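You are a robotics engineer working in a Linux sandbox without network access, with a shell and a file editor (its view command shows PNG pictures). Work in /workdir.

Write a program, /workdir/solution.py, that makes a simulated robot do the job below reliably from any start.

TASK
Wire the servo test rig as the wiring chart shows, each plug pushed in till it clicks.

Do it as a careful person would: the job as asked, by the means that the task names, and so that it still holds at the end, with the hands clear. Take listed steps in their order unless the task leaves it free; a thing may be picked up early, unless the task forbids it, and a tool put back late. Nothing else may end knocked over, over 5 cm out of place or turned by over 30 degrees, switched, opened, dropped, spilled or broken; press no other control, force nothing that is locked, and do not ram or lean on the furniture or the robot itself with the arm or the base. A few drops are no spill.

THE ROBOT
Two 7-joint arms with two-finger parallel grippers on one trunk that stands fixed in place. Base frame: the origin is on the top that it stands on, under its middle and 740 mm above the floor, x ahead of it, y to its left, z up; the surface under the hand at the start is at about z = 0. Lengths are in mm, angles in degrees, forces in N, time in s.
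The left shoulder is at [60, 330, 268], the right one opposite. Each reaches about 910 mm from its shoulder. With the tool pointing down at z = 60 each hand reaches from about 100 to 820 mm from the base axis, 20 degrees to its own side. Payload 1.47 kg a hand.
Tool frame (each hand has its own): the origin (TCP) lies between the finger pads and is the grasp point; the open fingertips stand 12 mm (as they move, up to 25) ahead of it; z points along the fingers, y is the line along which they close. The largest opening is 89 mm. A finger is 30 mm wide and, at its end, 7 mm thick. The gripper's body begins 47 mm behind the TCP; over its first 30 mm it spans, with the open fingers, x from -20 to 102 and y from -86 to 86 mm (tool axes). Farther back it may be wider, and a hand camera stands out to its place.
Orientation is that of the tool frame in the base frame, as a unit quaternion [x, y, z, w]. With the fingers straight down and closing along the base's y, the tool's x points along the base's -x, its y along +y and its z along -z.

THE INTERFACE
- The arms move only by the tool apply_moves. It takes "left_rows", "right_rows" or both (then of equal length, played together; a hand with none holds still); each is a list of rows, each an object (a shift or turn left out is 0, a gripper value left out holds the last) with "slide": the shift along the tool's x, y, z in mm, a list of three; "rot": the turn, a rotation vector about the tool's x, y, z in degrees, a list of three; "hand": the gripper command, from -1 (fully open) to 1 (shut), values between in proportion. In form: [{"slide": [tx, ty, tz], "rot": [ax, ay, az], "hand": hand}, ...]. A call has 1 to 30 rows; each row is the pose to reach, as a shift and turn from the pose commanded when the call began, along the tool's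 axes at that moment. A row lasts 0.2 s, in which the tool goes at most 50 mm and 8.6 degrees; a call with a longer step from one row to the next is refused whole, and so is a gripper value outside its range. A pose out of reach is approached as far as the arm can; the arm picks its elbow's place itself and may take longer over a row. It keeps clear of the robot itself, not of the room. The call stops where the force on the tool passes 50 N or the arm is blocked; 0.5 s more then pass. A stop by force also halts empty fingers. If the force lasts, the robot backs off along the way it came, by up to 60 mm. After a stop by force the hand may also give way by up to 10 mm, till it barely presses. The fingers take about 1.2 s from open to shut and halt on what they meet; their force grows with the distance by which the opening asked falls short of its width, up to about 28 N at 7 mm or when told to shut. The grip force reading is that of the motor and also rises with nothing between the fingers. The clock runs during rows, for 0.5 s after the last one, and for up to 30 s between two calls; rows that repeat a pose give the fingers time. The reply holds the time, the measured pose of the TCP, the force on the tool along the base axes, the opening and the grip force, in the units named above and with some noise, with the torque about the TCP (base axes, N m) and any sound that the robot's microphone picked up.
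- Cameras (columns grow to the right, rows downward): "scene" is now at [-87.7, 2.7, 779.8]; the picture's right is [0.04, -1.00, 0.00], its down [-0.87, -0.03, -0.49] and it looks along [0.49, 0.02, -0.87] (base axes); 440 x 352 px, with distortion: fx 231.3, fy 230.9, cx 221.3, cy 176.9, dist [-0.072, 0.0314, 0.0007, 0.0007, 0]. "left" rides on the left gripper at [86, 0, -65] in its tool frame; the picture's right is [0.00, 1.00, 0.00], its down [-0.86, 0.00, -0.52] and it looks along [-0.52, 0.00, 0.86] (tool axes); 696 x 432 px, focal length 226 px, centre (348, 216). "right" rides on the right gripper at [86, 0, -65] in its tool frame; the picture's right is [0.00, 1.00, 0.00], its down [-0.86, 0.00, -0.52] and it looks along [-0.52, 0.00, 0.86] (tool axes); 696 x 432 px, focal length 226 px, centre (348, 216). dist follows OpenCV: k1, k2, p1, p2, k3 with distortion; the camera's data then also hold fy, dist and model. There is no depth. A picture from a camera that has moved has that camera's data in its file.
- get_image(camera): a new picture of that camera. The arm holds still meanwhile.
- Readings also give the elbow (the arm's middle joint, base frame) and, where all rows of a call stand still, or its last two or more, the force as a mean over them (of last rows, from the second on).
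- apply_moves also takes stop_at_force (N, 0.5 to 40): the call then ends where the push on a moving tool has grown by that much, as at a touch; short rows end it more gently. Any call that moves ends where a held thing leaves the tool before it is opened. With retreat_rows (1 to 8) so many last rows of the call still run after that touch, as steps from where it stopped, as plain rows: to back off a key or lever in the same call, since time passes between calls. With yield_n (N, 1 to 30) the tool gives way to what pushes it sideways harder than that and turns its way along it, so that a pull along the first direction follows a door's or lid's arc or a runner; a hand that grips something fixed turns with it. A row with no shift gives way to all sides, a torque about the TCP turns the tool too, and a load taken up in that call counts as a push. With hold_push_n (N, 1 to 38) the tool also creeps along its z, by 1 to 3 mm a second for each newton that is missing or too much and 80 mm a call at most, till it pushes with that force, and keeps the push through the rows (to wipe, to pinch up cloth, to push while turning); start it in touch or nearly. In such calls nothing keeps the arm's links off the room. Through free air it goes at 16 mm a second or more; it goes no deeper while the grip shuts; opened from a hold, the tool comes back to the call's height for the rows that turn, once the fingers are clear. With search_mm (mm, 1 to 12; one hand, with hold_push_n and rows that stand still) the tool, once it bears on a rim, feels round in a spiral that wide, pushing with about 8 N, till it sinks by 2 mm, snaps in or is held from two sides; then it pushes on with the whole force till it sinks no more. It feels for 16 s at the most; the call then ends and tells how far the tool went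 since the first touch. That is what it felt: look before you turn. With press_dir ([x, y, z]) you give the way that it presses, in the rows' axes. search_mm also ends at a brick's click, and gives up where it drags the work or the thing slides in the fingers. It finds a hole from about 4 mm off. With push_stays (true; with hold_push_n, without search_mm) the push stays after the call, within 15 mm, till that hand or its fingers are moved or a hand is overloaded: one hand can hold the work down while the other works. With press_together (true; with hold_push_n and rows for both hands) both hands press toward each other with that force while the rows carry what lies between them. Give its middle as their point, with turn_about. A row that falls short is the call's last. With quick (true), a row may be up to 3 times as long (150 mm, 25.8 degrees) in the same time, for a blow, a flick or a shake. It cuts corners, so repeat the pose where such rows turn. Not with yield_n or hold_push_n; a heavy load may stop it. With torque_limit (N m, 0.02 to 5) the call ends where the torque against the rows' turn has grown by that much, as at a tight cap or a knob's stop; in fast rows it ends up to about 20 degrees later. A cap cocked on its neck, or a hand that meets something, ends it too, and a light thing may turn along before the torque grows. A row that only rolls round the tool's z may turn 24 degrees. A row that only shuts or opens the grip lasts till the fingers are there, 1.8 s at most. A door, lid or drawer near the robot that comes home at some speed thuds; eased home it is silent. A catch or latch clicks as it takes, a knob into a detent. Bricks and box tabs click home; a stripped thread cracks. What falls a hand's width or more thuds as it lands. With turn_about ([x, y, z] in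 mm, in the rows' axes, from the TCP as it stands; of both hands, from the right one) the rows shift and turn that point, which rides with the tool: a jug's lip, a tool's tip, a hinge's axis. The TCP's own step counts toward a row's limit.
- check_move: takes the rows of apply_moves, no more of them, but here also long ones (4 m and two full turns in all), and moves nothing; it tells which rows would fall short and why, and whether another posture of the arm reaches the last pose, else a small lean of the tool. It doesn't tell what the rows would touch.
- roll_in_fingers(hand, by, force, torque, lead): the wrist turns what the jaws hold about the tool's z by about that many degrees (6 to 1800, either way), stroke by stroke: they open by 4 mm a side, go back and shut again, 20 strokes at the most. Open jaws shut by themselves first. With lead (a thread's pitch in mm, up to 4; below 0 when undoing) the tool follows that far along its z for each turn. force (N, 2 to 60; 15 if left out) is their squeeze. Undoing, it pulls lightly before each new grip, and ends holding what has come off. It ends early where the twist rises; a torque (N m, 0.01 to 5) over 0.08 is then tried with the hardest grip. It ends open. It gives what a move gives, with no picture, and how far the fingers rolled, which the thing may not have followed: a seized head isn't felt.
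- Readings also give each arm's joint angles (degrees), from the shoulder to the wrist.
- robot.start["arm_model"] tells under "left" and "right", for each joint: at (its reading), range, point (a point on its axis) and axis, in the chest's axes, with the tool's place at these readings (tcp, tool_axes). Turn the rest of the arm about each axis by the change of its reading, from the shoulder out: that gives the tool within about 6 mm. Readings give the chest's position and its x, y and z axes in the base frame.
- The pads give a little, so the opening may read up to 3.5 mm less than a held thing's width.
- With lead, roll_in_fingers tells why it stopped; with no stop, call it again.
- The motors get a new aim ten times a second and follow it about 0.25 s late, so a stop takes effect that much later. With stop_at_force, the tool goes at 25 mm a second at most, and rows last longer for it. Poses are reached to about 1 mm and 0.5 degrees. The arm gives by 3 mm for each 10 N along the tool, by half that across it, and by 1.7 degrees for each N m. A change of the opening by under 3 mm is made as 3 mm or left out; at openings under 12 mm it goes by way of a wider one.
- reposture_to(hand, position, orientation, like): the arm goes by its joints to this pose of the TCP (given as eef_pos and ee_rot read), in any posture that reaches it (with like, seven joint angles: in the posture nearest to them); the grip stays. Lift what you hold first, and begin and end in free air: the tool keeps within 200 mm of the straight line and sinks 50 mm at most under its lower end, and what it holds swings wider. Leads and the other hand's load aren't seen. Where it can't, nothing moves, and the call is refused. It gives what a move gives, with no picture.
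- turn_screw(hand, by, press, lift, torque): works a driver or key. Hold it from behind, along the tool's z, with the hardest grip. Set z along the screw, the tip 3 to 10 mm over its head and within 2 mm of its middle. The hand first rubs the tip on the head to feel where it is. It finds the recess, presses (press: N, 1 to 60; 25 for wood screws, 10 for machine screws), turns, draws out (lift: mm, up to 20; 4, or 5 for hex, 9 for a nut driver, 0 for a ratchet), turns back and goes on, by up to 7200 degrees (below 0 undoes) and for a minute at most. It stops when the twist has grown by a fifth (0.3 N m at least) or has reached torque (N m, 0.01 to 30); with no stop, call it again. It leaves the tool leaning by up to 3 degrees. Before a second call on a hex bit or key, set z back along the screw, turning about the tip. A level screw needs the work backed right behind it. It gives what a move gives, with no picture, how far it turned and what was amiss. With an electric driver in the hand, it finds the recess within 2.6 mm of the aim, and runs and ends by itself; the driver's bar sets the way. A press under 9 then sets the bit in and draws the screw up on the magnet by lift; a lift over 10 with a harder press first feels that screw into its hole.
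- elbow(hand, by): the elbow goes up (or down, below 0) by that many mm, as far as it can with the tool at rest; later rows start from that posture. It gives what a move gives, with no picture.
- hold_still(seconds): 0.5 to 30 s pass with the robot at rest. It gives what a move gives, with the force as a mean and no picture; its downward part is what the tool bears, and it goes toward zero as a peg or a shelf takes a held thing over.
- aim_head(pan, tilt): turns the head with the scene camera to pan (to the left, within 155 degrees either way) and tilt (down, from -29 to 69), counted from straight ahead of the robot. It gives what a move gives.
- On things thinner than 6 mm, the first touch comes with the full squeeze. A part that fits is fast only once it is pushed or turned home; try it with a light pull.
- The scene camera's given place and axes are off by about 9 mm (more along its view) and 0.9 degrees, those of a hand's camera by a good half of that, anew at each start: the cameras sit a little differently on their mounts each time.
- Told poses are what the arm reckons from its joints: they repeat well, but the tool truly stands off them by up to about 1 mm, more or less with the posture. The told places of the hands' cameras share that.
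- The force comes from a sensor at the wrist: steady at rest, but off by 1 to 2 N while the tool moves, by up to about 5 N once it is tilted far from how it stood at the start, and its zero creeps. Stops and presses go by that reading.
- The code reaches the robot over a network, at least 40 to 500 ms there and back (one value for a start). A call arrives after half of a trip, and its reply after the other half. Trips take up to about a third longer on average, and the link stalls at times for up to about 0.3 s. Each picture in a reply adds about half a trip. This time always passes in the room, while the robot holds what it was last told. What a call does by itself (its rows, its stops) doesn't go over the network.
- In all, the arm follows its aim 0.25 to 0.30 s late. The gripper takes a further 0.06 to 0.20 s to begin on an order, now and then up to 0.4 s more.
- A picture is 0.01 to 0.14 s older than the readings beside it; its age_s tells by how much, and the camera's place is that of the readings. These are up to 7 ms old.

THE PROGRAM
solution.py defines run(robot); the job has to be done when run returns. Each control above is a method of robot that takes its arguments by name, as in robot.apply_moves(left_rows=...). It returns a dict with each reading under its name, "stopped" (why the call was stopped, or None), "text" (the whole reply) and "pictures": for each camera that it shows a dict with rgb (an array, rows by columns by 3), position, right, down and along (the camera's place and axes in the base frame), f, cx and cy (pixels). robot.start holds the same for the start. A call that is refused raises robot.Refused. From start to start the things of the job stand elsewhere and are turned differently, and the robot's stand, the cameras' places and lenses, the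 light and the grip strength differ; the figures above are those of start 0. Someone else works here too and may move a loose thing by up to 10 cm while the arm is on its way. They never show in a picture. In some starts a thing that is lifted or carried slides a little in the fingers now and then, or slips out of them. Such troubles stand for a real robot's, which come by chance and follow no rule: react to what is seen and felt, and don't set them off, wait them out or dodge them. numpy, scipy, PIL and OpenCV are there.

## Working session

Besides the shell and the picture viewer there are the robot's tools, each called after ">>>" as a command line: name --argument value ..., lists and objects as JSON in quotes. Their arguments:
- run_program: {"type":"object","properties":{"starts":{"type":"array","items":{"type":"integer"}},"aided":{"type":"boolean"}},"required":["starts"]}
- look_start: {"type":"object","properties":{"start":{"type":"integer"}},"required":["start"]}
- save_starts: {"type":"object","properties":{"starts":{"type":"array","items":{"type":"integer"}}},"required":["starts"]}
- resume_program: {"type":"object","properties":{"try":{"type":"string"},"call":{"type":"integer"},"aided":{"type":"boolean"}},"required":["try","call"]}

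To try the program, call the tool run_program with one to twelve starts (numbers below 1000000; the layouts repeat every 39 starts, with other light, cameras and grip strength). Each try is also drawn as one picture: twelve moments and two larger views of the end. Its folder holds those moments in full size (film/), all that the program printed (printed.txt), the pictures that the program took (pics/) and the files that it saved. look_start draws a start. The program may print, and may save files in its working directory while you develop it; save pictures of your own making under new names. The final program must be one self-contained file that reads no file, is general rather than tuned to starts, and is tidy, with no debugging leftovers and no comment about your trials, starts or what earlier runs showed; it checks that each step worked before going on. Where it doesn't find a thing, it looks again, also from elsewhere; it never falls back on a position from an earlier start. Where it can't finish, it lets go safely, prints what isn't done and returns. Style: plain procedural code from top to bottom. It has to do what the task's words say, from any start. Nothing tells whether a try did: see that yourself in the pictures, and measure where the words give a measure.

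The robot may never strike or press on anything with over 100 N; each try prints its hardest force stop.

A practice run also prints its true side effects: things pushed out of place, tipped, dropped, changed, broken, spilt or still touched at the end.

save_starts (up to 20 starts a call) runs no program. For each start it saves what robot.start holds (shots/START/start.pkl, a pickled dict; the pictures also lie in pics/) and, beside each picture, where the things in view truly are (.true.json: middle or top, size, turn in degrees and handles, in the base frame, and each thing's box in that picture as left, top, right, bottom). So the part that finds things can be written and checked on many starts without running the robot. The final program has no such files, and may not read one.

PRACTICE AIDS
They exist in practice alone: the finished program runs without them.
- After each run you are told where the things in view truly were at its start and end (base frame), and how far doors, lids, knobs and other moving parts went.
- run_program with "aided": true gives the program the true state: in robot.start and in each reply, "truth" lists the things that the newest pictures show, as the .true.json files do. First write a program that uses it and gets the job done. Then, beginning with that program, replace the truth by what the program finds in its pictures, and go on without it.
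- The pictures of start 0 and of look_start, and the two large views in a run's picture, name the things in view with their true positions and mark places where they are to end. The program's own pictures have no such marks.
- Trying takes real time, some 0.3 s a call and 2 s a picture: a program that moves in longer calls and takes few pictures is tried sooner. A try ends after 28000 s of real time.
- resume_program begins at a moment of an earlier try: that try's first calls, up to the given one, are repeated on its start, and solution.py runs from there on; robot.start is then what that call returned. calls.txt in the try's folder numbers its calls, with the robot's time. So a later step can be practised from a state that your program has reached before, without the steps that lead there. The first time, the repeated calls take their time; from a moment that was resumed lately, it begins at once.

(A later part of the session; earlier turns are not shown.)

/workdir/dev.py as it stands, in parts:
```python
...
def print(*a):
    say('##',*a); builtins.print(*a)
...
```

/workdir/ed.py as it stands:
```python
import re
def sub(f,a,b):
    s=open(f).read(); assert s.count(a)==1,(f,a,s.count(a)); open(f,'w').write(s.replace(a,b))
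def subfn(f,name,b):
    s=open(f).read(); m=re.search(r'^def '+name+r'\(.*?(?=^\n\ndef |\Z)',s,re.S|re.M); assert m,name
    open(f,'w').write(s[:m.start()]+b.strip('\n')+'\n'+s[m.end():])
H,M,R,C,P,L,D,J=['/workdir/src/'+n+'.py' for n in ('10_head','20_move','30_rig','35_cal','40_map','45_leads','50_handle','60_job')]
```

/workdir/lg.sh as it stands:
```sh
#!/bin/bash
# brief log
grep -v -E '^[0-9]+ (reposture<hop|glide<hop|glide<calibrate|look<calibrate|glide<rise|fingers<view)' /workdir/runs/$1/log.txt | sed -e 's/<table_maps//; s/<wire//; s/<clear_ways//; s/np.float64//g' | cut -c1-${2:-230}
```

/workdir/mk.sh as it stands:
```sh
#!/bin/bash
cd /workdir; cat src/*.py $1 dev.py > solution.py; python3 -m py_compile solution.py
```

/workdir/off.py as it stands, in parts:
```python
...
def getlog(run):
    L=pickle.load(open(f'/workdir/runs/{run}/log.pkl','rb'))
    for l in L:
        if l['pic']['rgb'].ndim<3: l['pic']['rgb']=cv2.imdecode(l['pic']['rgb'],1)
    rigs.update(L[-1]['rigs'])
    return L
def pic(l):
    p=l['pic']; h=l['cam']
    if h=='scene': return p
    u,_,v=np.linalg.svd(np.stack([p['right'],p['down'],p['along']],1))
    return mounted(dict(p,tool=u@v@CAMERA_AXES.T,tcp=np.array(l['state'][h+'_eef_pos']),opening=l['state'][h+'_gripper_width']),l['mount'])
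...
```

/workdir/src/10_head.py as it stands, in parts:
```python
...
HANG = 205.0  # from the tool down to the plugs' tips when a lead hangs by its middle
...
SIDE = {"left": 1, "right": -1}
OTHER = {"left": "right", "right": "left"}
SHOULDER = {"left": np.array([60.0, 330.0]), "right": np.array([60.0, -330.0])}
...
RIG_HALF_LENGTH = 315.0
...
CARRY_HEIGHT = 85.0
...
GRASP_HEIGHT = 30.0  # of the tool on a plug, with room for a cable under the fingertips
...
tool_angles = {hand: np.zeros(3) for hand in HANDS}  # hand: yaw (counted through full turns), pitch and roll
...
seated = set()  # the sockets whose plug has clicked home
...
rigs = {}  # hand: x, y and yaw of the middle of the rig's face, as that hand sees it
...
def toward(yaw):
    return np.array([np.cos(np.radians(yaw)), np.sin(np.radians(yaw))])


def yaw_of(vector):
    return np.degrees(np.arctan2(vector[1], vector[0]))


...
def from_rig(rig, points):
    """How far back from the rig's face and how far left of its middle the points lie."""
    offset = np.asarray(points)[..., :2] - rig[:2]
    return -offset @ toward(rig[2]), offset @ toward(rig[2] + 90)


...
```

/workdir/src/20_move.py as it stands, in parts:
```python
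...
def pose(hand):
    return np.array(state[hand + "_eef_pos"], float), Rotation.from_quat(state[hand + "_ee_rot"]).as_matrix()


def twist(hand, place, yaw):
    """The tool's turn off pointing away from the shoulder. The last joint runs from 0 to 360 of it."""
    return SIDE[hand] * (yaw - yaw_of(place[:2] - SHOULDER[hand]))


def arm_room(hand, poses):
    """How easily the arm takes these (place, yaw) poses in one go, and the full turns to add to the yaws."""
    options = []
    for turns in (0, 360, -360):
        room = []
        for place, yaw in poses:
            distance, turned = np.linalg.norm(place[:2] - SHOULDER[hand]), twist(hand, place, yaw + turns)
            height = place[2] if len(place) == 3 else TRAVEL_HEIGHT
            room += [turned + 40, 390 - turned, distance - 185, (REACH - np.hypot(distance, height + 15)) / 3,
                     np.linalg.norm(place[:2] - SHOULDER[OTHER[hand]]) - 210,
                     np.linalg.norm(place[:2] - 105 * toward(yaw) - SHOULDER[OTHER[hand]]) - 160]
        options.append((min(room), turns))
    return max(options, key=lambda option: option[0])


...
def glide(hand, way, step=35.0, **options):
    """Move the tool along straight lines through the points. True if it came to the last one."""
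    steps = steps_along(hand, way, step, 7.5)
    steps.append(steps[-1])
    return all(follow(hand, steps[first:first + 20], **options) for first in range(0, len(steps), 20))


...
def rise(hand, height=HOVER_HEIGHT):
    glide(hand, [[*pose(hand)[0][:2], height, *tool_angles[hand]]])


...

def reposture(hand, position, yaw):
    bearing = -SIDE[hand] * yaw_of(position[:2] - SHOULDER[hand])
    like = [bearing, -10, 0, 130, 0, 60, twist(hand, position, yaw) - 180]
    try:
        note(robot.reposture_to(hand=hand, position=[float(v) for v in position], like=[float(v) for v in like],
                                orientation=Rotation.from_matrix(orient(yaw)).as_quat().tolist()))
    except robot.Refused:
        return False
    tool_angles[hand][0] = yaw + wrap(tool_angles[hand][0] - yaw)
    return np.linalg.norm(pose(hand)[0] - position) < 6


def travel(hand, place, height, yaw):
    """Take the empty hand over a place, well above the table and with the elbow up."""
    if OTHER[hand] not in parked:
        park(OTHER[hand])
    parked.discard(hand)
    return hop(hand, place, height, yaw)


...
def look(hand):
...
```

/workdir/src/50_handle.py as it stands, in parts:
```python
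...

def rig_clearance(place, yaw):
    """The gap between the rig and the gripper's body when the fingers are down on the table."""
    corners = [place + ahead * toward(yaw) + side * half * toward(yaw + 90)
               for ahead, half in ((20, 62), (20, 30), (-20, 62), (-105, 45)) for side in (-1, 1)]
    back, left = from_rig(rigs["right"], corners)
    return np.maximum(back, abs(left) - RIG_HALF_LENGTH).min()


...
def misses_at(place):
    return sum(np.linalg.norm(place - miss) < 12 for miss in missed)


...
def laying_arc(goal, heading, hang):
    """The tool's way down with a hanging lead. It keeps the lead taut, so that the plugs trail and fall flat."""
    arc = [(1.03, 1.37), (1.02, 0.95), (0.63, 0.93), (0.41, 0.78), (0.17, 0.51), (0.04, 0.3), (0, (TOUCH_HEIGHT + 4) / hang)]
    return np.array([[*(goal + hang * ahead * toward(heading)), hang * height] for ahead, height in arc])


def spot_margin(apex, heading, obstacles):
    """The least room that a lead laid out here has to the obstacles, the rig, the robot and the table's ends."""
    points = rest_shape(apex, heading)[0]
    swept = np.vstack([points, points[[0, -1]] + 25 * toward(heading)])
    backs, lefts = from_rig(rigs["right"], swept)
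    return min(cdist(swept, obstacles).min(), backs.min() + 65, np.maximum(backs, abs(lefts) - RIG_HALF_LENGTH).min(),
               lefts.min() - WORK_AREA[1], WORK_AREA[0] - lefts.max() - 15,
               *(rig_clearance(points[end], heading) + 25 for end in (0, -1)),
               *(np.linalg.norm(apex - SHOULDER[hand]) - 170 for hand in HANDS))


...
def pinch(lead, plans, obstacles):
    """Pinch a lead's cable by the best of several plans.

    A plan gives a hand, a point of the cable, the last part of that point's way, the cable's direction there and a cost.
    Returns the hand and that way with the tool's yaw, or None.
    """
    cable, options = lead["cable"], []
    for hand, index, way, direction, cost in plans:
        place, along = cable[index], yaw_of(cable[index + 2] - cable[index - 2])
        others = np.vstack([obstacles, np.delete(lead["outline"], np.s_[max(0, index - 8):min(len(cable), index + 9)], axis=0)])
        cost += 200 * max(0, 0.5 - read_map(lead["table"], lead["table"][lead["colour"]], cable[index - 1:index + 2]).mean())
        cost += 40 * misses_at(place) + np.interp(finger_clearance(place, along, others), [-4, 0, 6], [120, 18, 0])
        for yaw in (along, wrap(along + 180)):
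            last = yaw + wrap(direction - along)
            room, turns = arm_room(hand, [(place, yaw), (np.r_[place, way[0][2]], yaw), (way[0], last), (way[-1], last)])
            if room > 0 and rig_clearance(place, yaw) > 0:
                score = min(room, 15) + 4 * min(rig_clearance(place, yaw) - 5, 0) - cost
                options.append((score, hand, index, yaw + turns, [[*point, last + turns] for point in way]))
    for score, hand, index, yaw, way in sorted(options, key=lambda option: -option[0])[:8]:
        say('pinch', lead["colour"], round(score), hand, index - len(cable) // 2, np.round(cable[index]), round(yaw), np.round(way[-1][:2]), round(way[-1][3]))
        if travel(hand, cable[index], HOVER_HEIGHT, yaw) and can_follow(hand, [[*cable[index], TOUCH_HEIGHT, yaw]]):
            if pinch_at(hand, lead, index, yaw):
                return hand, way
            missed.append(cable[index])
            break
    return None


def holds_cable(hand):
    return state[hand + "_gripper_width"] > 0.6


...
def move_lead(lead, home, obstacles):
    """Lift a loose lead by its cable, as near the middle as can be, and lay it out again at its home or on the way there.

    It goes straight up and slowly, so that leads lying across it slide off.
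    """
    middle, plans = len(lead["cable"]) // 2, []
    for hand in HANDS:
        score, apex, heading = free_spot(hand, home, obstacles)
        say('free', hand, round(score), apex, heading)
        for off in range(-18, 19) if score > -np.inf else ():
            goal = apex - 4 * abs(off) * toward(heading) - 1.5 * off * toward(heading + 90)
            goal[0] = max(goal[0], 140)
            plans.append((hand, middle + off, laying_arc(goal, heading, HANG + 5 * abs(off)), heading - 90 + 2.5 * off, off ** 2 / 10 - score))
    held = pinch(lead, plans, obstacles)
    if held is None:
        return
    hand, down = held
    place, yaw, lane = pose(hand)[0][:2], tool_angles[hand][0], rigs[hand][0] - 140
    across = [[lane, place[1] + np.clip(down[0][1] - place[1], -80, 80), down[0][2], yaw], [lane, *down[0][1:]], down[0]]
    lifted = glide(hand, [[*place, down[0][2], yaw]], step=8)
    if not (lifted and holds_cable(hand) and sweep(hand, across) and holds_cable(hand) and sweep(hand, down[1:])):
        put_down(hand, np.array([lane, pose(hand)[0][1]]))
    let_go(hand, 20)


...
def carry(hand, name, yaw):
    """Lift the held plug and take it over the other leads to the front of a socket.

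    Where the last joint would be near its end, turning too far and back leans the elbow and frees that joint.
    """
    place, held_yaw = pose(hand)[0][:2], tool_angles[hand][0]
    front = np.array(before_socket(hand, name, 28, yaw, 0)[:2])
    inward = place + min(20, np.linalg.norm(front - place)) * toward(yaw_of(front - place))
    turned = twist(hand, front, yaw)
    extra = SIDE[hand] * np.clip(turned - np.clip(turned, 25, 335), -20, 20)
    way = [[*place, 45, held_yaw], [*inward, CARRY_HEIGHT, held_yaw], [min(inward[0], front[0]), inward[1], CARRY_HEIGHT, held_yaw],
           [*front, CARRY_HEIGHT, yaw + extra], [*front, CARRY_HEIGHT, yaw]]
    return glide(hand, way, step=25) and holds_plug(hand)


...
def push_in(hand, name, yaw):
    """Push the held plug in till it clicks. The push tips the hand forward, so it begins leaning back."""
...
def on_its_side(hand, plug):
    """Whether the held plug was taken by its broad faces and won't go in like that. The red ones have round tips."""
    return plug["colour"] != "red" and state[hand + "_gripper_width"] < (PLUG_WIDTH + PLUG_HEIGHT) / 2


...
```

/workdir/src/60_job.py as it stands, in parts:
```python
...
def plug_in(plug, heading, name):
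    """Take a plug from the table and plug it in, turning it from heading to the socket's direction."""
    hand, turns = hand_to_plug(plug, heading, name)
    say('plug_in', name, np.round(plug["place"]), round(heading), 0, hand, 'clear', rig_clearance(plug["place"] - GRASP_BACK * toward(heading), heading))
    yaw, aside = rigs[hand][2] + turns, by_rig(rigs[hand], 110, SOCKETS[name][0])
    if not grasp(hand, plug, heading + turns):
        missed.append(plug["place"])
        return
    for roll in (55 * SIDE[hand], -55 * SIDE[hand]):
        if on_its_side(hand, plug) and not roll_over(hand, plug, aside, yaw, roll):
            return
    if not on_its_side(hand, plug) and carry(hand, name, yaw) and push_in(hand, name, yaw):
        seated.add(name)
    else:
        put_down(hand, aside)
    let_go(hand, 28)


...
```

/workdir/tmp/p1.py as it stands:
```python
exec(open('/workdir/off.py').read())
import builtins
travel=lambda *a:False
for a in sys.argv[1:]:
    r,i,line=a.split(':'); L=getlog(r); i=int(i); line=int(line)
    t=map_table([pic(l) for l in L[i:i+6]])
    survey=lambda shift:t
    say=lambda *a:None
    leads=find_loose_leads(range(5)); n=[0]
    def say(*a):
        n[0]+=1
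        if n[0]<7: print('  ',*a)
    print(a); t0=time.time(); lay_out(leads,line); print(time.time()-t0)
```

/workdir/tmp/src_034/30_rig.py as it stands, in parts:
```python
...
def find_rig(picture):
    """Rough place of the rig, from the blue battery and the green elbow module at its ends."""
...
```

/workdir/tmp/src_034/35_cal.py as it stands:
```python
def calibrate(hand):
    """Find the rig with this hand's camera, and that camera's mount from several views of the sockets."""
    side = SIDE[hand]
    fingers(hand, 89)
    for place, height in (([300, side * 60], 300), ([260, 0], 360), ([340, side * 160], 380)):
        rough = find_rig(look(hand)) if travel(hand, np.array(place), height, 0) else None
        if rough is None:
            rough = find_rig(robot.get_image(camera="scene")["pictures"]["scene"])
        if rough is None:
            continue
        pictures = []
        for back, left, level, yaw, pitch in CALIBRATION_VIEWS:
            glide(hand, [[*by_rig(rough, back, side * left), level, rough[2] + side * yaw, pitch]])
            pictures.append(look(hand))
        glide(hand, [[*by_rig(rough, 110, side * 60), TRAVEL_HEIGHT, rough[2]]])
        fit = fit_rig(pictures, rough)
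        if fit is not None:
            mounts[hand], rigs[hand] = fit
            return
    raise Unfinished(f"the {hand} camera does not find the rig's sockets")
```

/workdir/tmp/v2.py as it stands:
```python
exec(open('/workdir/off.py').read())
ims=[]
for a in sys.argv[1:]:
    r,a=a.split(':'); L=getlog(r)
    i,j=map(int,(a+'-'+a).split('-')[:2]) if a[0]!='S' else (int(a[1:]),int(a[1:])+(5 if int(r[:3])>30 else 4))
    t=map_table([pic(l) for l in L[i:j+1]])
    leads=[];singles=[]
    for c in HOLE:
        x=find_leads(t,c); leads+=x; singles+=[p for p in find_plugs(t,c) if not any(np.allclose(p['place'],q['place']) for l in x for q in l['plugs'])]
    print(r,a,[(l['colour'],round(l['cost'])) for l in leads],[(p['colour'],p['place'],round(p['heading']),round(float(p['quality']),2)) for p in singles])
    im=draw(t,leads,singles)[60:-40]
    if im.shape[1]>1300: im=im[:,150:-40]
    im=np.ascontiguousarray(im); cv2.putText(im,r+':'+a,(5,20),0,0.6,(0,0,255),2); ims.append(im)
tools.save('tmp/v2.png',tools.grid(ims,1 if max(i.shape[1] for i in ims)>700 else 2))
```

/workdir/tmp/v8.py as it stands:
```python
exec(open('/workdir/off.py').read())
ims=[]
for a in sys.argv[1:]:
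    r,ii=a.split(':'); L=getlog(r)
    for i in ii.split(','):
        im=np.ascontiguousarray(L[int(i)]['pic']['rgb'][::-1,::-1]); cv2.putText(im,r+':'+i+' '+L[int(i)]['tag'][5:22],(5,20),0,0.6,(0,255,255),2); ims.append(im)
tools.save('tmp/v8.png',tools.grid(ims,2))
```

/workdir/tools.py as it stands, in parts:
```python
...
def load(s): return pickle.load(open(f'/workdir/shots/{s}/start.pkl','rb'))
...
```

```bash
cd /workdir && ./lg.sh 038_start1170 200 | grep -A14 -m1 'pinch yellow -39'; grep -E '^(free|pinch)' runs/038_start1153/log.txt | head -12; ./lg.sh 038_start1099 200 | grep -A14 -m1 'plug_in shoulder OUT'; python3 tmp/v2.py 038_start1153:S27 038_start1153:S34 038_start1153:S41
```

```text
pinch yellow -39 left -16 [246. 264.] 152 [140. -25.] 225
138 follow<glide<hop<travel l 245.8 263.2 110.0 yaw 151 F -0.2 -0.2 0.1 w 88.8 0.1 j 19 1 -9 t 227.6  
139 can_follow<pinch<move_lead<lay_out check every row is in reach
140 fingers<pinch_at<pinch<move_lead l 245.8 263.2 109.8 yaw 151 F 0.0 -0.2 0.0 w 14.1 0.1 j 19 1 -9 t 229.7  
142 look<pinch_at<pinch<move_lead PIC 33 left
close 1.18 [-0.2 -0.4  3. ]
143 follow<glide<lower<pinch_at l 247.0 263.7 72.6 yaw 152 F 0.0 -0.1 -0.2 w 14.1 0.0 j 12 11 -16 t 232.6  
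144 follow<glide<lower<pinch_at l 246.2 263.5 66.4 yaw 152 F 0.4 -0.3 0.0 w 14.1 0.1 j 5 24 -24 t 233.5  ["left hand out of reach, approached as far as the arm can: row 1 (row 1: the arm would meet th
145 follow<glide<rise<let_go l 245.8 264.0 136.3 yaw 152 F 0.3 -0.2 -0.4 w 14.1 0.1 j 3 19 -23 t 234.8  
146 follow<glide<rise<hop l 245.9 262.9 189.9 yaw 152 F -0.1 -0.3 -0.4 w 14.1 0.0 j 0 16 -23 t 236.1  
148 follow<glide<hop<travel l 275.2 330.3 190.3 yaw 0 F -0.3 -0.2 -0.1 w 14.1 0.0 j 24 -21 -162 t 241.2  
151 look<view<survey<find_loose_leads PIC 34 left
154 look<view<survey<find_loose_leads PIC 35 left
160 look<view<survey<find_loose_leads PIC 36 right
162 follow<glide<hop<travel r 254.9 -239.3 190.8 yaw 0 F -0.1 0.1 -0.5 w 88.4 0.0 j 39 -13 -144 t 261.0  
free left -30 [187.46546867 -34.72464376] 5
free right 38 [ 247.28274216 -514.74744925] -5
pinch yellow 53 right 0 [170.  19.] -92 [ 247. -515.] -95
free left -38 [157.53399165 145.28676333] 25
free right 30 [ 262.33413168 -379.7531691 ] -5
pinch yellow -42 left 14 [219. 208.] 6 [140. 103.] -30
free left -38 [157.53399165 145.28676333] 25
free right 30 [ 262.33413168 -379.7531691 ] -5
pinch yellow -25 left 5 [113. 136.] 99 [143. 130.] 128
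free left -38 [157.53399165 145.28676333] 25
free right 30 [ 262.33413168 -379.7531691 ] -5
pinch yellow 33 right 5 [142. 128.] -230 [ 242. -385.] -262
plug_in shoulder OUT [ 338. -465.] 28 0 right clear 138.19135699455143
507 follow<glide<hop<travel r 333.8 -467.2 110.1 yaw 28 F -0.7 0.3 -0.2 w 88.7 0.1 j -32 6 123 t 979.1  
508 fingers<grasp<plug_in<first_end r 333.8 -467.2 110.2 yaw 28 F -0.9 0.2 -0.1 w 27.5 0.0 j -32 6 123 t 981.0  
510 look<grasp<plug_in<first_end PIC 99 right
511 follow<glide<lower<grasp r 334.1 -467.3 79.5 yaw 28 F -1.0 0.1 0.0 w 27.5 0.0 j -32 6 122 t 985.2  
512 follow<glide<lower<grasp r 334.7 -467.2 30.5 yaw 29 F -0.9 0.4 -0.3 w 27.5 0.1 j -33 7 124 t 988.2  
513 fingers<grasp<plug_in<first_end r 334.7 -467.2 30.5 yaw 29 F -0.9 0.3 -0.3 w 16.7 27.9 j -33 7 124 t 989.7  
514 follow<glide<carry<plug_in r 381.6 -175.3 84.0 yaw -17 F -1.1 0.1 -0.3 w 17.3 27.8 j -60 82 175 t 993.8  ["right hand out of reach, approached as far as the arm can: row 16 (row 16: the arm would 
515 follow<glide<rise<put_down r 381.8 -175.6 85.3 yaw -17 F -1.0 -0.1 -0.4 w 17.3 28.0 j -59 82 175 t 995.1  
516 follow<glide<put_down<plug_in r 379.6 -175.0 85.3 yaw -17 F -0.9 -0.1 -0.3 w 17.3 28.6 j -59 82 175 t 996.1  ["right hand out of reach, approached as far as the arm can: row 1 (row 1: the arm woul
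517 follow<glide<put_down<plug_in r 378.6 -174.1 85.3 yaw -17 F -1.0 0.0 -0.5 w 17.3 27.9 j -58 82 176 t 997.2  ["right hand out of reach, approached as far as the arm can: row 1 (row 1: the arm would
518 fingers<let_go<plug_in<first_end r 378.6 -174.1 85.2 yaw -17 F -0.9 0.1 -0.1 w 27.9 0.2 j -58 82 176 t 998.9  
519 follow<glide<rise<let_go r 378.6 -174.1 85.2 yaw -17 F -0.9 0.1 -0.3 w 27.9 0.0 j -58 82 176 t 1000.0  ["right hand out of reach, approached as far as the arm can: row 1 (row 1: the arm would meet
520 follow<glide<rise<hop r 378.6 -174.1 85.2 yaw -17 F -0.9 0.1 -0.2 w 27.9 0.2 j -58 82 176 t 1001.2  ["right hand out of reach, approached as far as the arm can: row 1 (row 1: the arm would meet th
522 follow<glide<hop<travel r 432.7 -198.4 190.6 yaw 0 F -0.8 0.3 -0.1 w 27.9 0.1 j 20 0 -161 t 1010.2  
038_start1153 S27 [('red', 4), ('red', 2), ('black', 2), ('yellow', 2), ('yellow', 2)] []
038_start1153 S34 [('red', 4), ('red', 2), ('black', 3), ('yellow', 2), ('yellow', 2)] []
038_start1153 S41 [('red', 4), ('red', 2), ('black', 3), ('yellow', 2), ('yellow', 2)] []
```

View /workdir/tmp/v2.png

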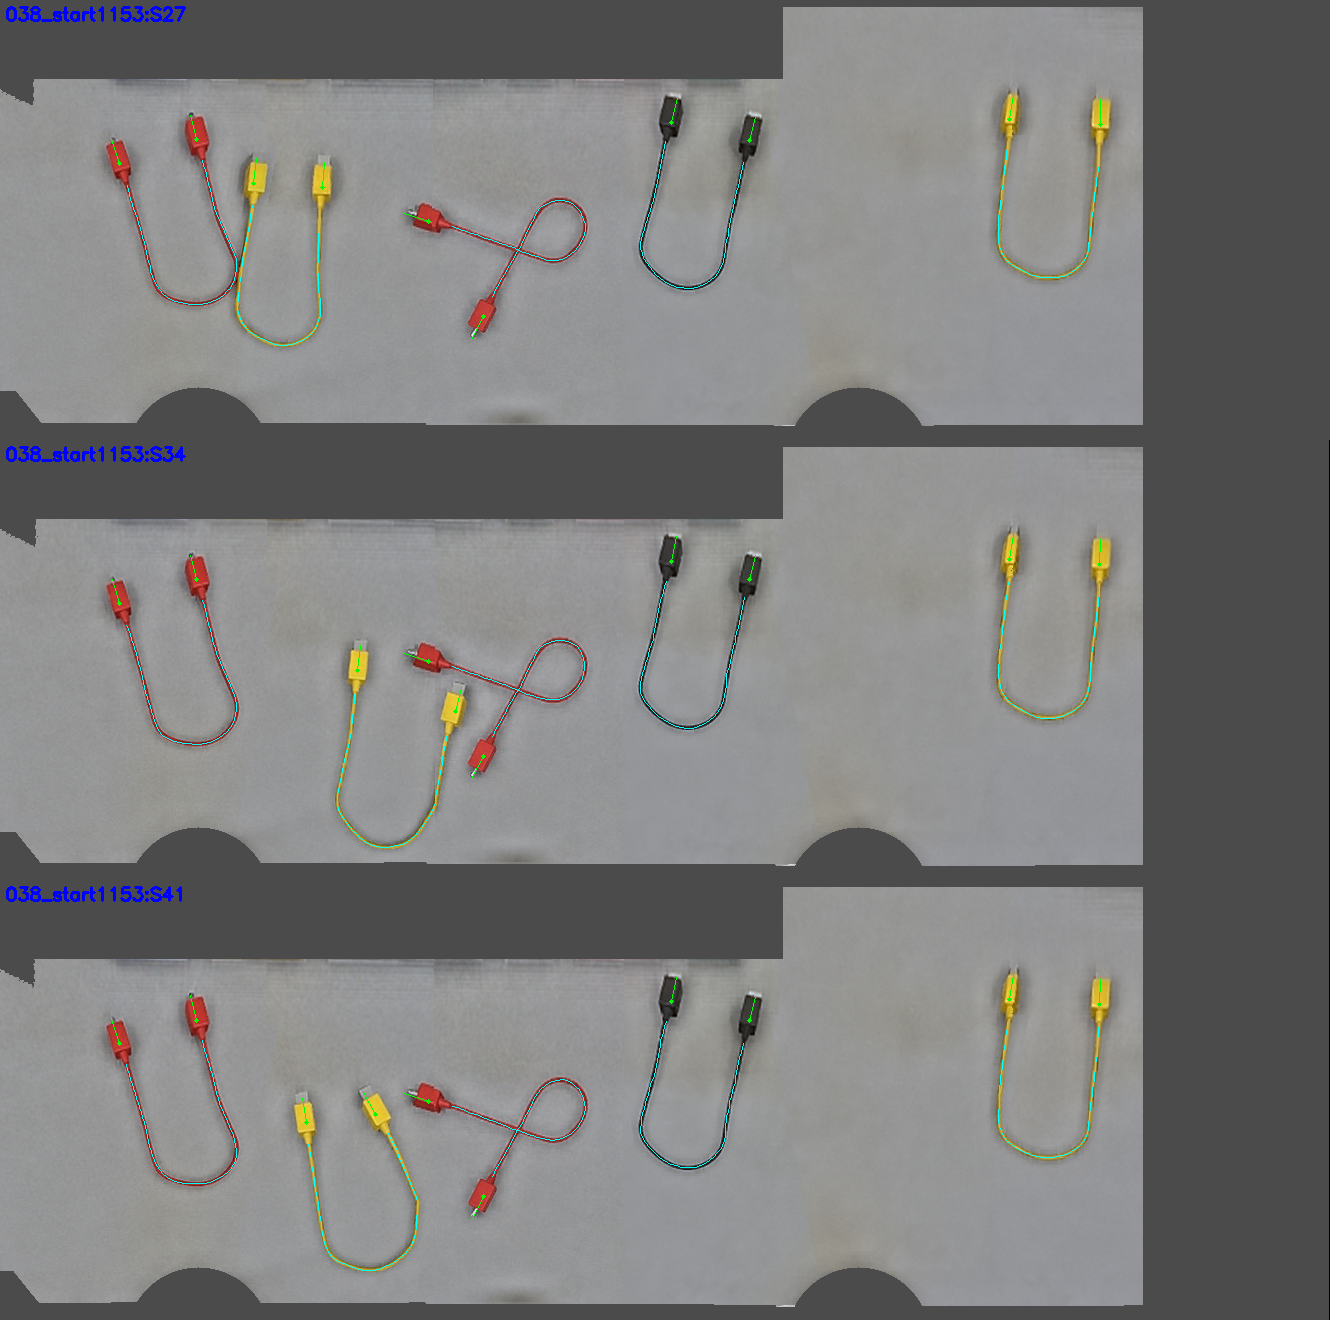

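```bash
cd /workdir && grep -h -o "row [0-9]*: the arm[^;]*;[^)]*)" runs/038_start1170/log.txt runs/038_start1099/log.txt | sed 's/row [0-9]*: //' | sort | uniq -c; cat > tmp/tw.py <<'E'
import glob,re,numpy as np
rows=[]
for f in sorted(glob.glob('/workdir/runs/0[23]*/log.txt')):
    for l in open(f):
        m=re.match(r'(\d+) (\S+) ([lr]) (\S+) (\S+) (\S+) yaw (\S+).* j (\S+) (\S+) (\S+) t',l)
        if not m: continue
        x,y,z,yaw,j1,j3,j7=map(float,m.groups()[3:]); s=1 if m[3]=='l' else -1
        if z>100 or 'roll' in m[2] or m[2]=='follow<glide' or 'calib' in m[2]: continue
        b=np.degrees(np.arctan2(y-330*s,x-60)); t=s*(yaw-b); t+=360*round((j7+180-t)/360)
        bad='out of reach' in l
        rows.append((f.split('/')[-2],m[1],m[2][:24],m[3],x,y,z,round(np.hypot(x-60,y-330*s)),round(-s*b),round(t),j1,j3,j7,bad,l[l.find('(row'):][8:50] if bad else ''))
def show(rs,n):
    seen=set()
    for r in rs:
        k=(r[0],r[7]//8,r[9]//8)
        if k in seen: continue
        seen.add(k); print(*r); n-=1
        if n==0: break
print('high twist'); show(sorted(rows,key=lambda r:-r[9]),10)
print('low twist'); show(sorted(rows,key=lambda r:r[9]),8)
print('near'); show(sorted([r for r in rows if r[6]<68],key=lambda r:r[7]),16)
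E
python3 tmp/tw.py
```

```text
      1 the arm would meet the robot's body; short by 10.0 mm and 0.0 degrees)
      1 the arm would meet the robot's body; short by 11.0 mm and 0.0 degrees)
      2 the arm would meet the robot's body; short by 12.0 mm and 0.0 degrees)
      1 the arm would meet the robot's body; short by 14.0 mm and 2.0 degrees)
      1 the arm would meet the robot's body; short by 17.0 mm and 0.0 degrees)
      1 the arm would meet the robot's body; short by 23.0 mm and 0.0 degrees)
      2 the arm would meet the robot's body; short by 35.0 mm and 0.0 degrees)
      1 the arm would meet the robot's body; short by 8.0 mm and 0.0 degrees)
high twist
038_start1099 514 follow<glide<carry<plug_ r 381.6 -175.3 84.0 357 26 403 -60.0 82.0 175.0 True  the arm would meet the robot's body; shor
025_start22 544 follow<glide<carry<plug_ l 387.4 247.0 84.9 338 14 394 -61.0 78.0 175.0 False 
033_start1023 630 follow<glide<carry<plug_ r 381.7 -211.0 85.4 343 20 386 -59.0 80.0 163.0 False 
034_start1072 491 follow<glide<carry<plug_ r 383.9 -211.9 83.5 345 20 386 -60.0 81.0 163.0 False 
034_start1089 521 follow<glide<carry<plug_ r 381.9 -210.9 83.8 343 20 386 -59.0 81.0 163.0 False 
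037_start1094 462 follow<glide<carry<plug_ r 383.0 -212.1 84.9 344 20 386 -60.0 81.0 163.0 False 
038_start1100 460 follow<glide<carry<plug_ r 384.6 -211.3 84.7 346 20 386 -60.0 81.0 163.0 False 
038_start1103 460 follow<glide<carry<plug_ r 384.0 -261.2 84.4 331 12 385 -61.0 76.0 167.0 False 
022_start2 407 follow<<genexpr><glide<c r 383.6 -212.3 85.9 344 20 380 -47.0 69.0 175.0 False 
022_start31 437 follow<<genexpr><glide<c r 382.6 -212.5 85.0 343 20 380 -47.0 70.0 175.0 False 
low twist
030_start1046 472 follow<glide<lower<grasp r 292.5 -408.8 80.0 245 -19 -37 44.0 -71.0 -168.0 False 
022_start0 437 follow<<genexpr><glide<l r 392.0 -479.8 26.7 364 -24 -32 69.0 -98.0 -165.0 False 
037_start1093 459 follow<glide<lower<grasp r 394.3 -576.8 79.7 416 -36 -30 60.0 -93.0 -168.0 False 
025_start20 466 follow<glide<lower<grasp r 392.3 -488.4 80.3 368 -25 -29 60.0 -86.0 -166.0 False 
038_start1099 443 follow<glide<lower<grasp r 327.4 -323.4 80.0 267 1 -29 60.0 -66.0 -169.0 False 
034_start1076 491 follow<glide<lower<grasp r 393.1 -586.7 79.9 421 -38 -28 60.0 -94.0 -166.0 False 
037_start1095 459 follow<glide<lower<grasp r 398.2 -587.7 79.9 425 -37 -28 62.0 -95.0 -167.0 False 
037_start1098 544 follow<glide<lower<grasp r 399.0 -579.5 30.1 421 -36 -28 67.0 -103.0 -162.0 False 
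near
025_start22 460 follow<glide<lower<pinch l 193.2 212.6 30.7 178 41 12 85.0 -82.0 -124.0 False 
038_start1153 238 fingers<let_go<move_lead r 242.8 -383.6 28.5 190 -16 247 22.0 -65.0 104.0 False 
025_start20 198 follow<glide<lower<grasp l 244.9 283.7 30.5 191 14 66 58.0 -73.0 -70.0 False 
037_start1131 416 follow<glide<lower<pinch l 247.4 281.1 28.7 194 15 153 59.0 -72.0 15.0 False 
038_start1170 218 follow<glide<lower<pinch l 246.1 264.1 67.9 197 19 169 5.0 24.0 -25.0 True the arm would meet the robot's body; short
038_start1170 395 follow<glide<lower<grasp l 257.8 330.6 30.2 198 0 40 25.0 -44.0 -114.0 False 
034_start1053 1646 follow<sweep<move_lead<l r 230.4 -433.5 30.0 199 -31 54 4.0 -58.0 -92.0 False 
034_start1063 121 follow<glide<lower<pinch r 231.2 -228.5 25.3 199 31 134 55.0 -42.0 -20.0 False 
037_start1096 1103 follow<glide<lower<pinch r 188.2 -177.7 28.1 199 50 139 96.0 -72.0 2.0 False 
037_start1114 373 follow<glide<lower<pinch l 234.3 233.1 27.3 199 29 127 74.0 -72.0 -10.0 False 
037_start1131 312 follow<glide<lower<grasp l 259.3 329.6 29.2 199 0 40 23.0 -40.0 -115.0 False 
030_start1046 98 follow<glide<lower<pinch r 171.1 -163.8 25.3 200 56 139 102.0 -73.0 3.0 False 
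030_start1046 162 follow<sweep<move_lead<l r 183.7 -487.4 29.6 200 -52 52 1.0 -84.0 -79.0 False 
037_start1096 877 follow<sweep<move_lead<l r 187.7 -176.7 29.5 200 50 144 79.0 -48.0 -6.0 False 
037_start1096 1109 follow<sweep<move_lead<l r 180.3 -170.1 29.6 200 53 153 98.0 -72.0 16.0 False 
025_start32 99 follow<glide<lower<pinch r 172.5 -163.2 25.7 201 56 139 102.0 -73.0 2.0 False 
```

```bash
cd /workdir && cat > tmp/e5.py <<'E'
exec(open('ed.py').read())
sub(M,'''            room += [turned + 40, 390 - turned, distance - 185,''','''            room += [turned + 40, 384 - turned - 2 * max(0, 240 - distance), distance - 185,''')
sub(M,'''def reposture(hand, position, yaw):
    bearing = -SIDE[hand] * yaw_of(position[:2] - SHOULDER[hand])
    like = [bearing, -10, 0, 130, 0, 60, twist(hand, position, yaw) - 180]''','''def reposture(hand, position, yaw):
    """Move by the joints. The elbow stays up; near the shoulder it leans outward, so that the tool can come down."""
    bearing = -SIDE[hand] * yaw_of(position[:2] - SHOULDER[hand])
    lean = 30 * (np.linalg.norm(position[:2] - SHOULDER[hand]) < 240)
    like = [bearing + 0.6 * lean, -10, -lean, 130, 0, 60, twist(hand, position, yaw) - 180 + 0.6 * lean]''')
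sub(D,'''40 * misses_at(place)''','''35 * misses_at(place) ** 2''')
sub(D,'''            goal[0] = max(goal[0], 140)
            plans.append((hand, middle + off, laying_arc(goal, heading, HANG + 5 * abs(off)), heading - 90 + 2.5 * off, off ** 2 / 10 - score))''','''            arc = laying_arc([max(goal[0], 140), goal[1]], heading, HANG + 5 * abs(off))
            if off_rig(arc[0]) > 5:
                plans.append((hand, middle + off, arc, heading - 90 + 2.5 * off, off ** 2 / 10 - score))''')
sub(D,'''def rig_clearance(place, yaw):''','''def off_rig(points):
    """How far the nearest of the points lies in front of the rig or beyond its ends."""
    back, left = from_rig(rigs["right"], points)
    return np.maximum(back, abs(left) - RIG_HALF_LENGTH).min()


def rig_clearance(place, yaw):''')
sub(D,'''    corners = [place + ahead * toward(yaw) + side * half * toward(yaw + 90)
               for ahead, half in ((20, 62), (20, 30), (-20, 62), (-105, 45)) for side in (-1, 1)]
    back, left = from_rig(rigs["right"], corners)
    return np.maximum(back, abs(left) - RIG_HALF_LENGTH).min()''','''    return off_rig([place + ahead * toward(yaw) + side * half * toward(yaw + 90)
                    for ahead, half in ((20, 62), (20, 30), (-20, 62), (-105, 45)) for side in (-1, 1)])''')
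sub(D,'''np.maximum(backs, abs(lefts) - RIG_HALF_LENGTH).min(),
               lefts''','''off_rig(swept),
               lefts''')
sub(D,'''np.clip(turned - np.clip(turned, 25, 335), -20, 20)''','''np.clip(turned - np.clip(turned, 25, 335), -20, min(20, 398 - turned))''')
subfn(D,'put_down','''
def put_down(hand, place, yaw):
    """Set what the fingers still hold down on the table."""
    if holds_cable(hand):
        rise(hand, max(CARRY_HEIGHT, pose(hand)[0][2]))
        glide(hand, [[*place, pose(hand)[0][2], yaw]])
        glide(hand, [[*place, GRASP_HEIGHT + 3, yaw]], step=20, stop_at_force=4)
''')
sub(D,'put_down(hand, np.array([lane, pose(hand)[0][1]]))','put_down(hand, [lane, pose(hand)[0][1]], tool_angles[hand][0])')
sub(J,'''    if not on_its_side(hand, plug) and carry(hand, name, yaw) and push_in(hand, name, yaw):
        seated.add(name)
    else:
        put_down(hand, aside)
''','''    taken = pose(hand)[0][:2], tool_angles[hand][0]
    if on_its_side(hand, plug) or not carry(hand, name, yaw):
        put_down(hand, *taken)
    elif push_in(hand, name, yaw):
        seated.add(name)
    else:
        put_down(hand, aside, yaw)
''')
E
python3 tmp/e5.py; python3 tmp/p1.py 037_start1096:27:3 037_start1114:27:3 037_start1131:27:3 038_start1170:27:3| grep -v free | awk 'NR%6==1||NR%6==2'; cat > tmp/c1.py <<'E'
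exec(open('/workdir/off.py').read())
L=getlog('038_start1099')
print([(i,l['cam'],l['tag'][:20]) for i,l in enumerate(L[:32]) if i in (0,1,9,10,11,12,19,20,21,22,30,31)])
E
python3 tmp/c1.py; ./lg.sh 038_start1099 200 | head -20
```

```text
037_start1096:27:3
   pinch yellow -22 left -10 [250. 168.] 211 [150. -16.] 240
037_start1114:27:3
   pinch yellow -58 left 13 [214. 209.] 1 [140. -35.] -62
037_start1131:27:3
   pinch yellow -36 left -15 [246. 265.] 151 [140. -27.] 228
038_start1170:27:3
   pinch yellow -39 left -16 [246. 264.] 152 [140. -25.] 225
[(0, 'left', 'look<calibrate'), (1, 'left', 'look<calibrate'), (9, 'left', 'look<calibrate'), (10, 'right', 'look<calibrate'), (11, 'scene', 'calibrate'), (12, 'right', 'look<calibrate'), (19, 'right', 'look<calibrate'), (20, 'right', 'look<calibrate'), (21, 'right', 'look<calibrate'), (22, 'right', 'look<calibrate'), (30, 'right', 'look<calibrate'), (31, 'right', 'look<view<survey<fin')]
6 follow<glide<calibrate l 350.5 135.2 169.9 yaw 0 F -0.1 0.0 0.3 w 88.7 0.2 j 43 -9 -144 t 10.4  
9 follow<glide<calibrate l 354.5 275.2 169.9 yaw -1 F -0.3 0.0 0.1 w 88.7 0.1 j 32 -21 -160 t 14.0  
12 follow<glide<calibrate l 398.9 274.4 109.8 yaw 0 pitch 30.0 F 0.8 0.5 1.0 w 88.7 0.0 j -1 0 -134 t 17.9  
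15 follow<glide<calibrate l 393.4 253.7 110.3 yaw 23 pitch 19.9 F 0.5 0.4 1.2 w 88.7 0.0 j 11 5 -115 t 21.6  
18 follow<glide<calibrate l 394.7 274.5 65.2 yaw 0 F 0.1 0.1 0.1 w 88.7 0.0 j 26 -17 -168 t 25.5  
21 follow<glide<calibrate l 390.6 124.1 65.4 yaw 0 F 0.2 0.1 0.4 w 88.7 0.0 j 37 -5 -150 t 29.4  
24 follow<glide<calibrate l 392.3 164.5 110.1 yaw -25 pitch 19.9 F 0.5 0.4 0.4 w 88.7 0.1 j 36 -12 -171 t 33.3  
27 follow<glide<calibrate l 396.8 114.8 109.3 yaw -1 pitch 30.5 F 0.7 0.8 0.9 w 88.7 0.0 j -7 40 -99 t 37.0  
30 follow<glide<calibrate l 350.5 74.8 120.9 yaw -1 F 0.2 0.3 0.2 w 88.7 0.0 j 22 19 -142 t 40.9  
33 follow<glide<calibrate l 335.8 115.4 189.5 yaw 0 F 0.3 0.0 0.0 w 88.7 0.1 j 22 15 -148 t 44.4  
40 calibrate PIC 11 scene
41 follow<glide<calibrate r 323.2 -6.3 170.0 yaw 0 F 0.0 -0.2 0.2 w 88.7 0.0 j 48 2 -129 t 58.6  
44 follow<glide<calibrate r 320.8 -146.3 170.0 yaw -1 F 0.0 0.0 0.2 w 88.7 0.1 j 41 -6 -141 t 63.3  
47 follow<glide<calibrate r 365.3 -146.8 109.8 yaw -1 pitch 30.1 F 0.0 -0.1 0.2 w 88.7 0.1 j 11 22 -100 t 66.9  
50 follow<glide<calibrate r 361.1 -127.6 110.1 yaw -26 pitch 19.8 F 0.0 -0.2 0.1 w 88.7 0.1 j 20 22 -92 t 70.7  
53 follow<glide<calibrate r 360.9 -147.7 65.3 yaw 0 F 0.0 -0.2 0.1 w 88.7 0.0 j 27 4 -148 t 74.5  
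56 follow<glide<calibrate r 364.5 2.6 64.3 yaw -1 F 0.0 -0.4 -0.1 w 88.7 0.2 j 36 12 -128 t 78.5  
59 follow<glide<calibrate r 362.7 -37.9 110.2 yaw 23 pitch 20.1 F -0.2 0.3 0.1 w 88.7 0.1 j 34 10 -140 t 82.3  
62 follow<glide<calibrate r 369.5 12.5 110.6 yaw -1 pitch 30.1 F -0.2 -0.2 0.1 w 88.7 0.1 j 32 22 -78 t 86.0  
65 follow<glide<calibrate r 324.9 53.6 119.8 yaw -1 F 0.0 -0.1 -0.1 w 88.7 0.0 j 29 27 -120 t 89.9  
```

```bash
cd /workdir && cat > tmp/c1.py <<'E'
exec(open('/workdir/off.py').read())
import os
for d in sorted(glob.glob('runs/03[478]*')):
    r=os.path.basename(d); L=pickle.load(open(d+'/log.pkl','rb'))[:32]; rig=pickle.load(open(d+'/log.pkl','rb'))[-1]['rigs']['left']; out=[]
    for i,l in enumerate(L):
        if 'calibrate' in l['tag'] and (l['cam']=='scene' or l['state'][l['cam']+'_eef_pos'][2]>250):
            l['pic']['rgb']=cv2.imdecode(l['pic']['rgb'],1)
            f=find_rig(pic(l)); out.append((i,l['cam'][0],None if f is None else np.round(f-rig).astype(int).tolist()))
    print(r,out)
E
python3 tmp/c1.py; python3 tmp/v8.py 038_start1099:10,21
```

```text
034_start1053 [(0, 'l', [-2, 3, -1]), (10, 'r', [-2, 1, -1])]
034_start1063 [(0, 'l', [2, -9, -1]), (10, 'r', [6, -5, -1])]
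034_start1072 [(0, 'l', [3, -5, -1]), (10, 'r', [-1, 13, -1])]
034_start1076 [(0, 'l', [-4, 1, 0]), (10, 'r', [3, 5, -1])]
034_start1082 [(0, 'l', [-9, 5, 0]), (10, 'r', [-2, 11, -1])]
034_start1089 [(0, 'l', [-9, 2, 0]), (10, 'r', [2, 12, -1])]
037_start1093 [(0, 'l', [-6, -1, 0]), (10, 'r', [7, 9, -1])]
037_start1094 [(0, 'l', [-4, -1, 0]), (10, 'r', [4, 4, -1])]
037_start1095 [(0, 'l', [-15, -4, 0]), (10, 'r', [-10, 4, -1])]
037_start1096 [(0, 'l', [6, 5, 0]), (10, 'r', [-1, 12, -1])]
037_start1097 [(0, 'l', [2, 11, -1]), (10, 'r', [-5, 12, -1])]
037_start1098 [(0, 'l', [-3, 1, 0]), (10, 'r', [-10, -6, 0])]
037_start1114 [(0, 'l', [-3, 0, 0]), (10, 'r', [-6, 7, 0])]
037_start1131 [(0, 'l', [-10, 6, 1]), (10, 'r', [-7, 0, 0])]
038_start1099 [(0, 'l', [3, 3, -1]), (10, 'r', None), (11, 's', [-22, 21, -1]), (21, 'r', [8, 13, -1])]
038_start1100 [(0, 'l', [-7, 2, 0]), (10, 'r', [5, 16, 0])]
038_start1103 [(0, 'l', [-6, 0, -1]), (10, 'r', [4, 0, -1])]
038_start1135 [(0, 'l', [-9, 7, 0]), (10, 'r', [-7, 7, -1])]
038_start1153 [(0, 'l', [-8, -5, 0]), (10, 'r', [-3, 5, 0])]
038_start1170 [(0, 'l', [6, 2, 0]), (10, 'r', [-6, -5, -1])]
```

View /workdir/tmp/v8.png

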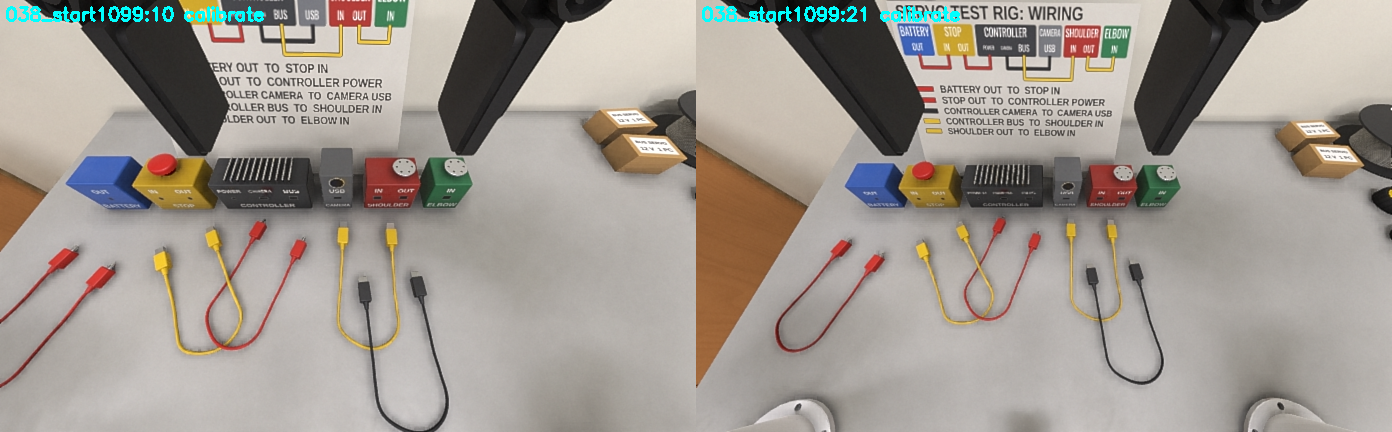

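```bash
cd /workdir && cat > tmp/e6.py <<'E'
exec(open('ed.py').read())
sub(C,'''        rough = find_rig(look(hand)) if travel(hand, np.array(place), height, 0) else None
''','''        if not travel(hand, np.array(place), height, 0):
            continue
        rough = rigs[OTHER[hand]] if rigs else find_rig(look(hand))
''')
E
python3 tmp/e6.py; ./mk.sh
```

```text
(no output)
```

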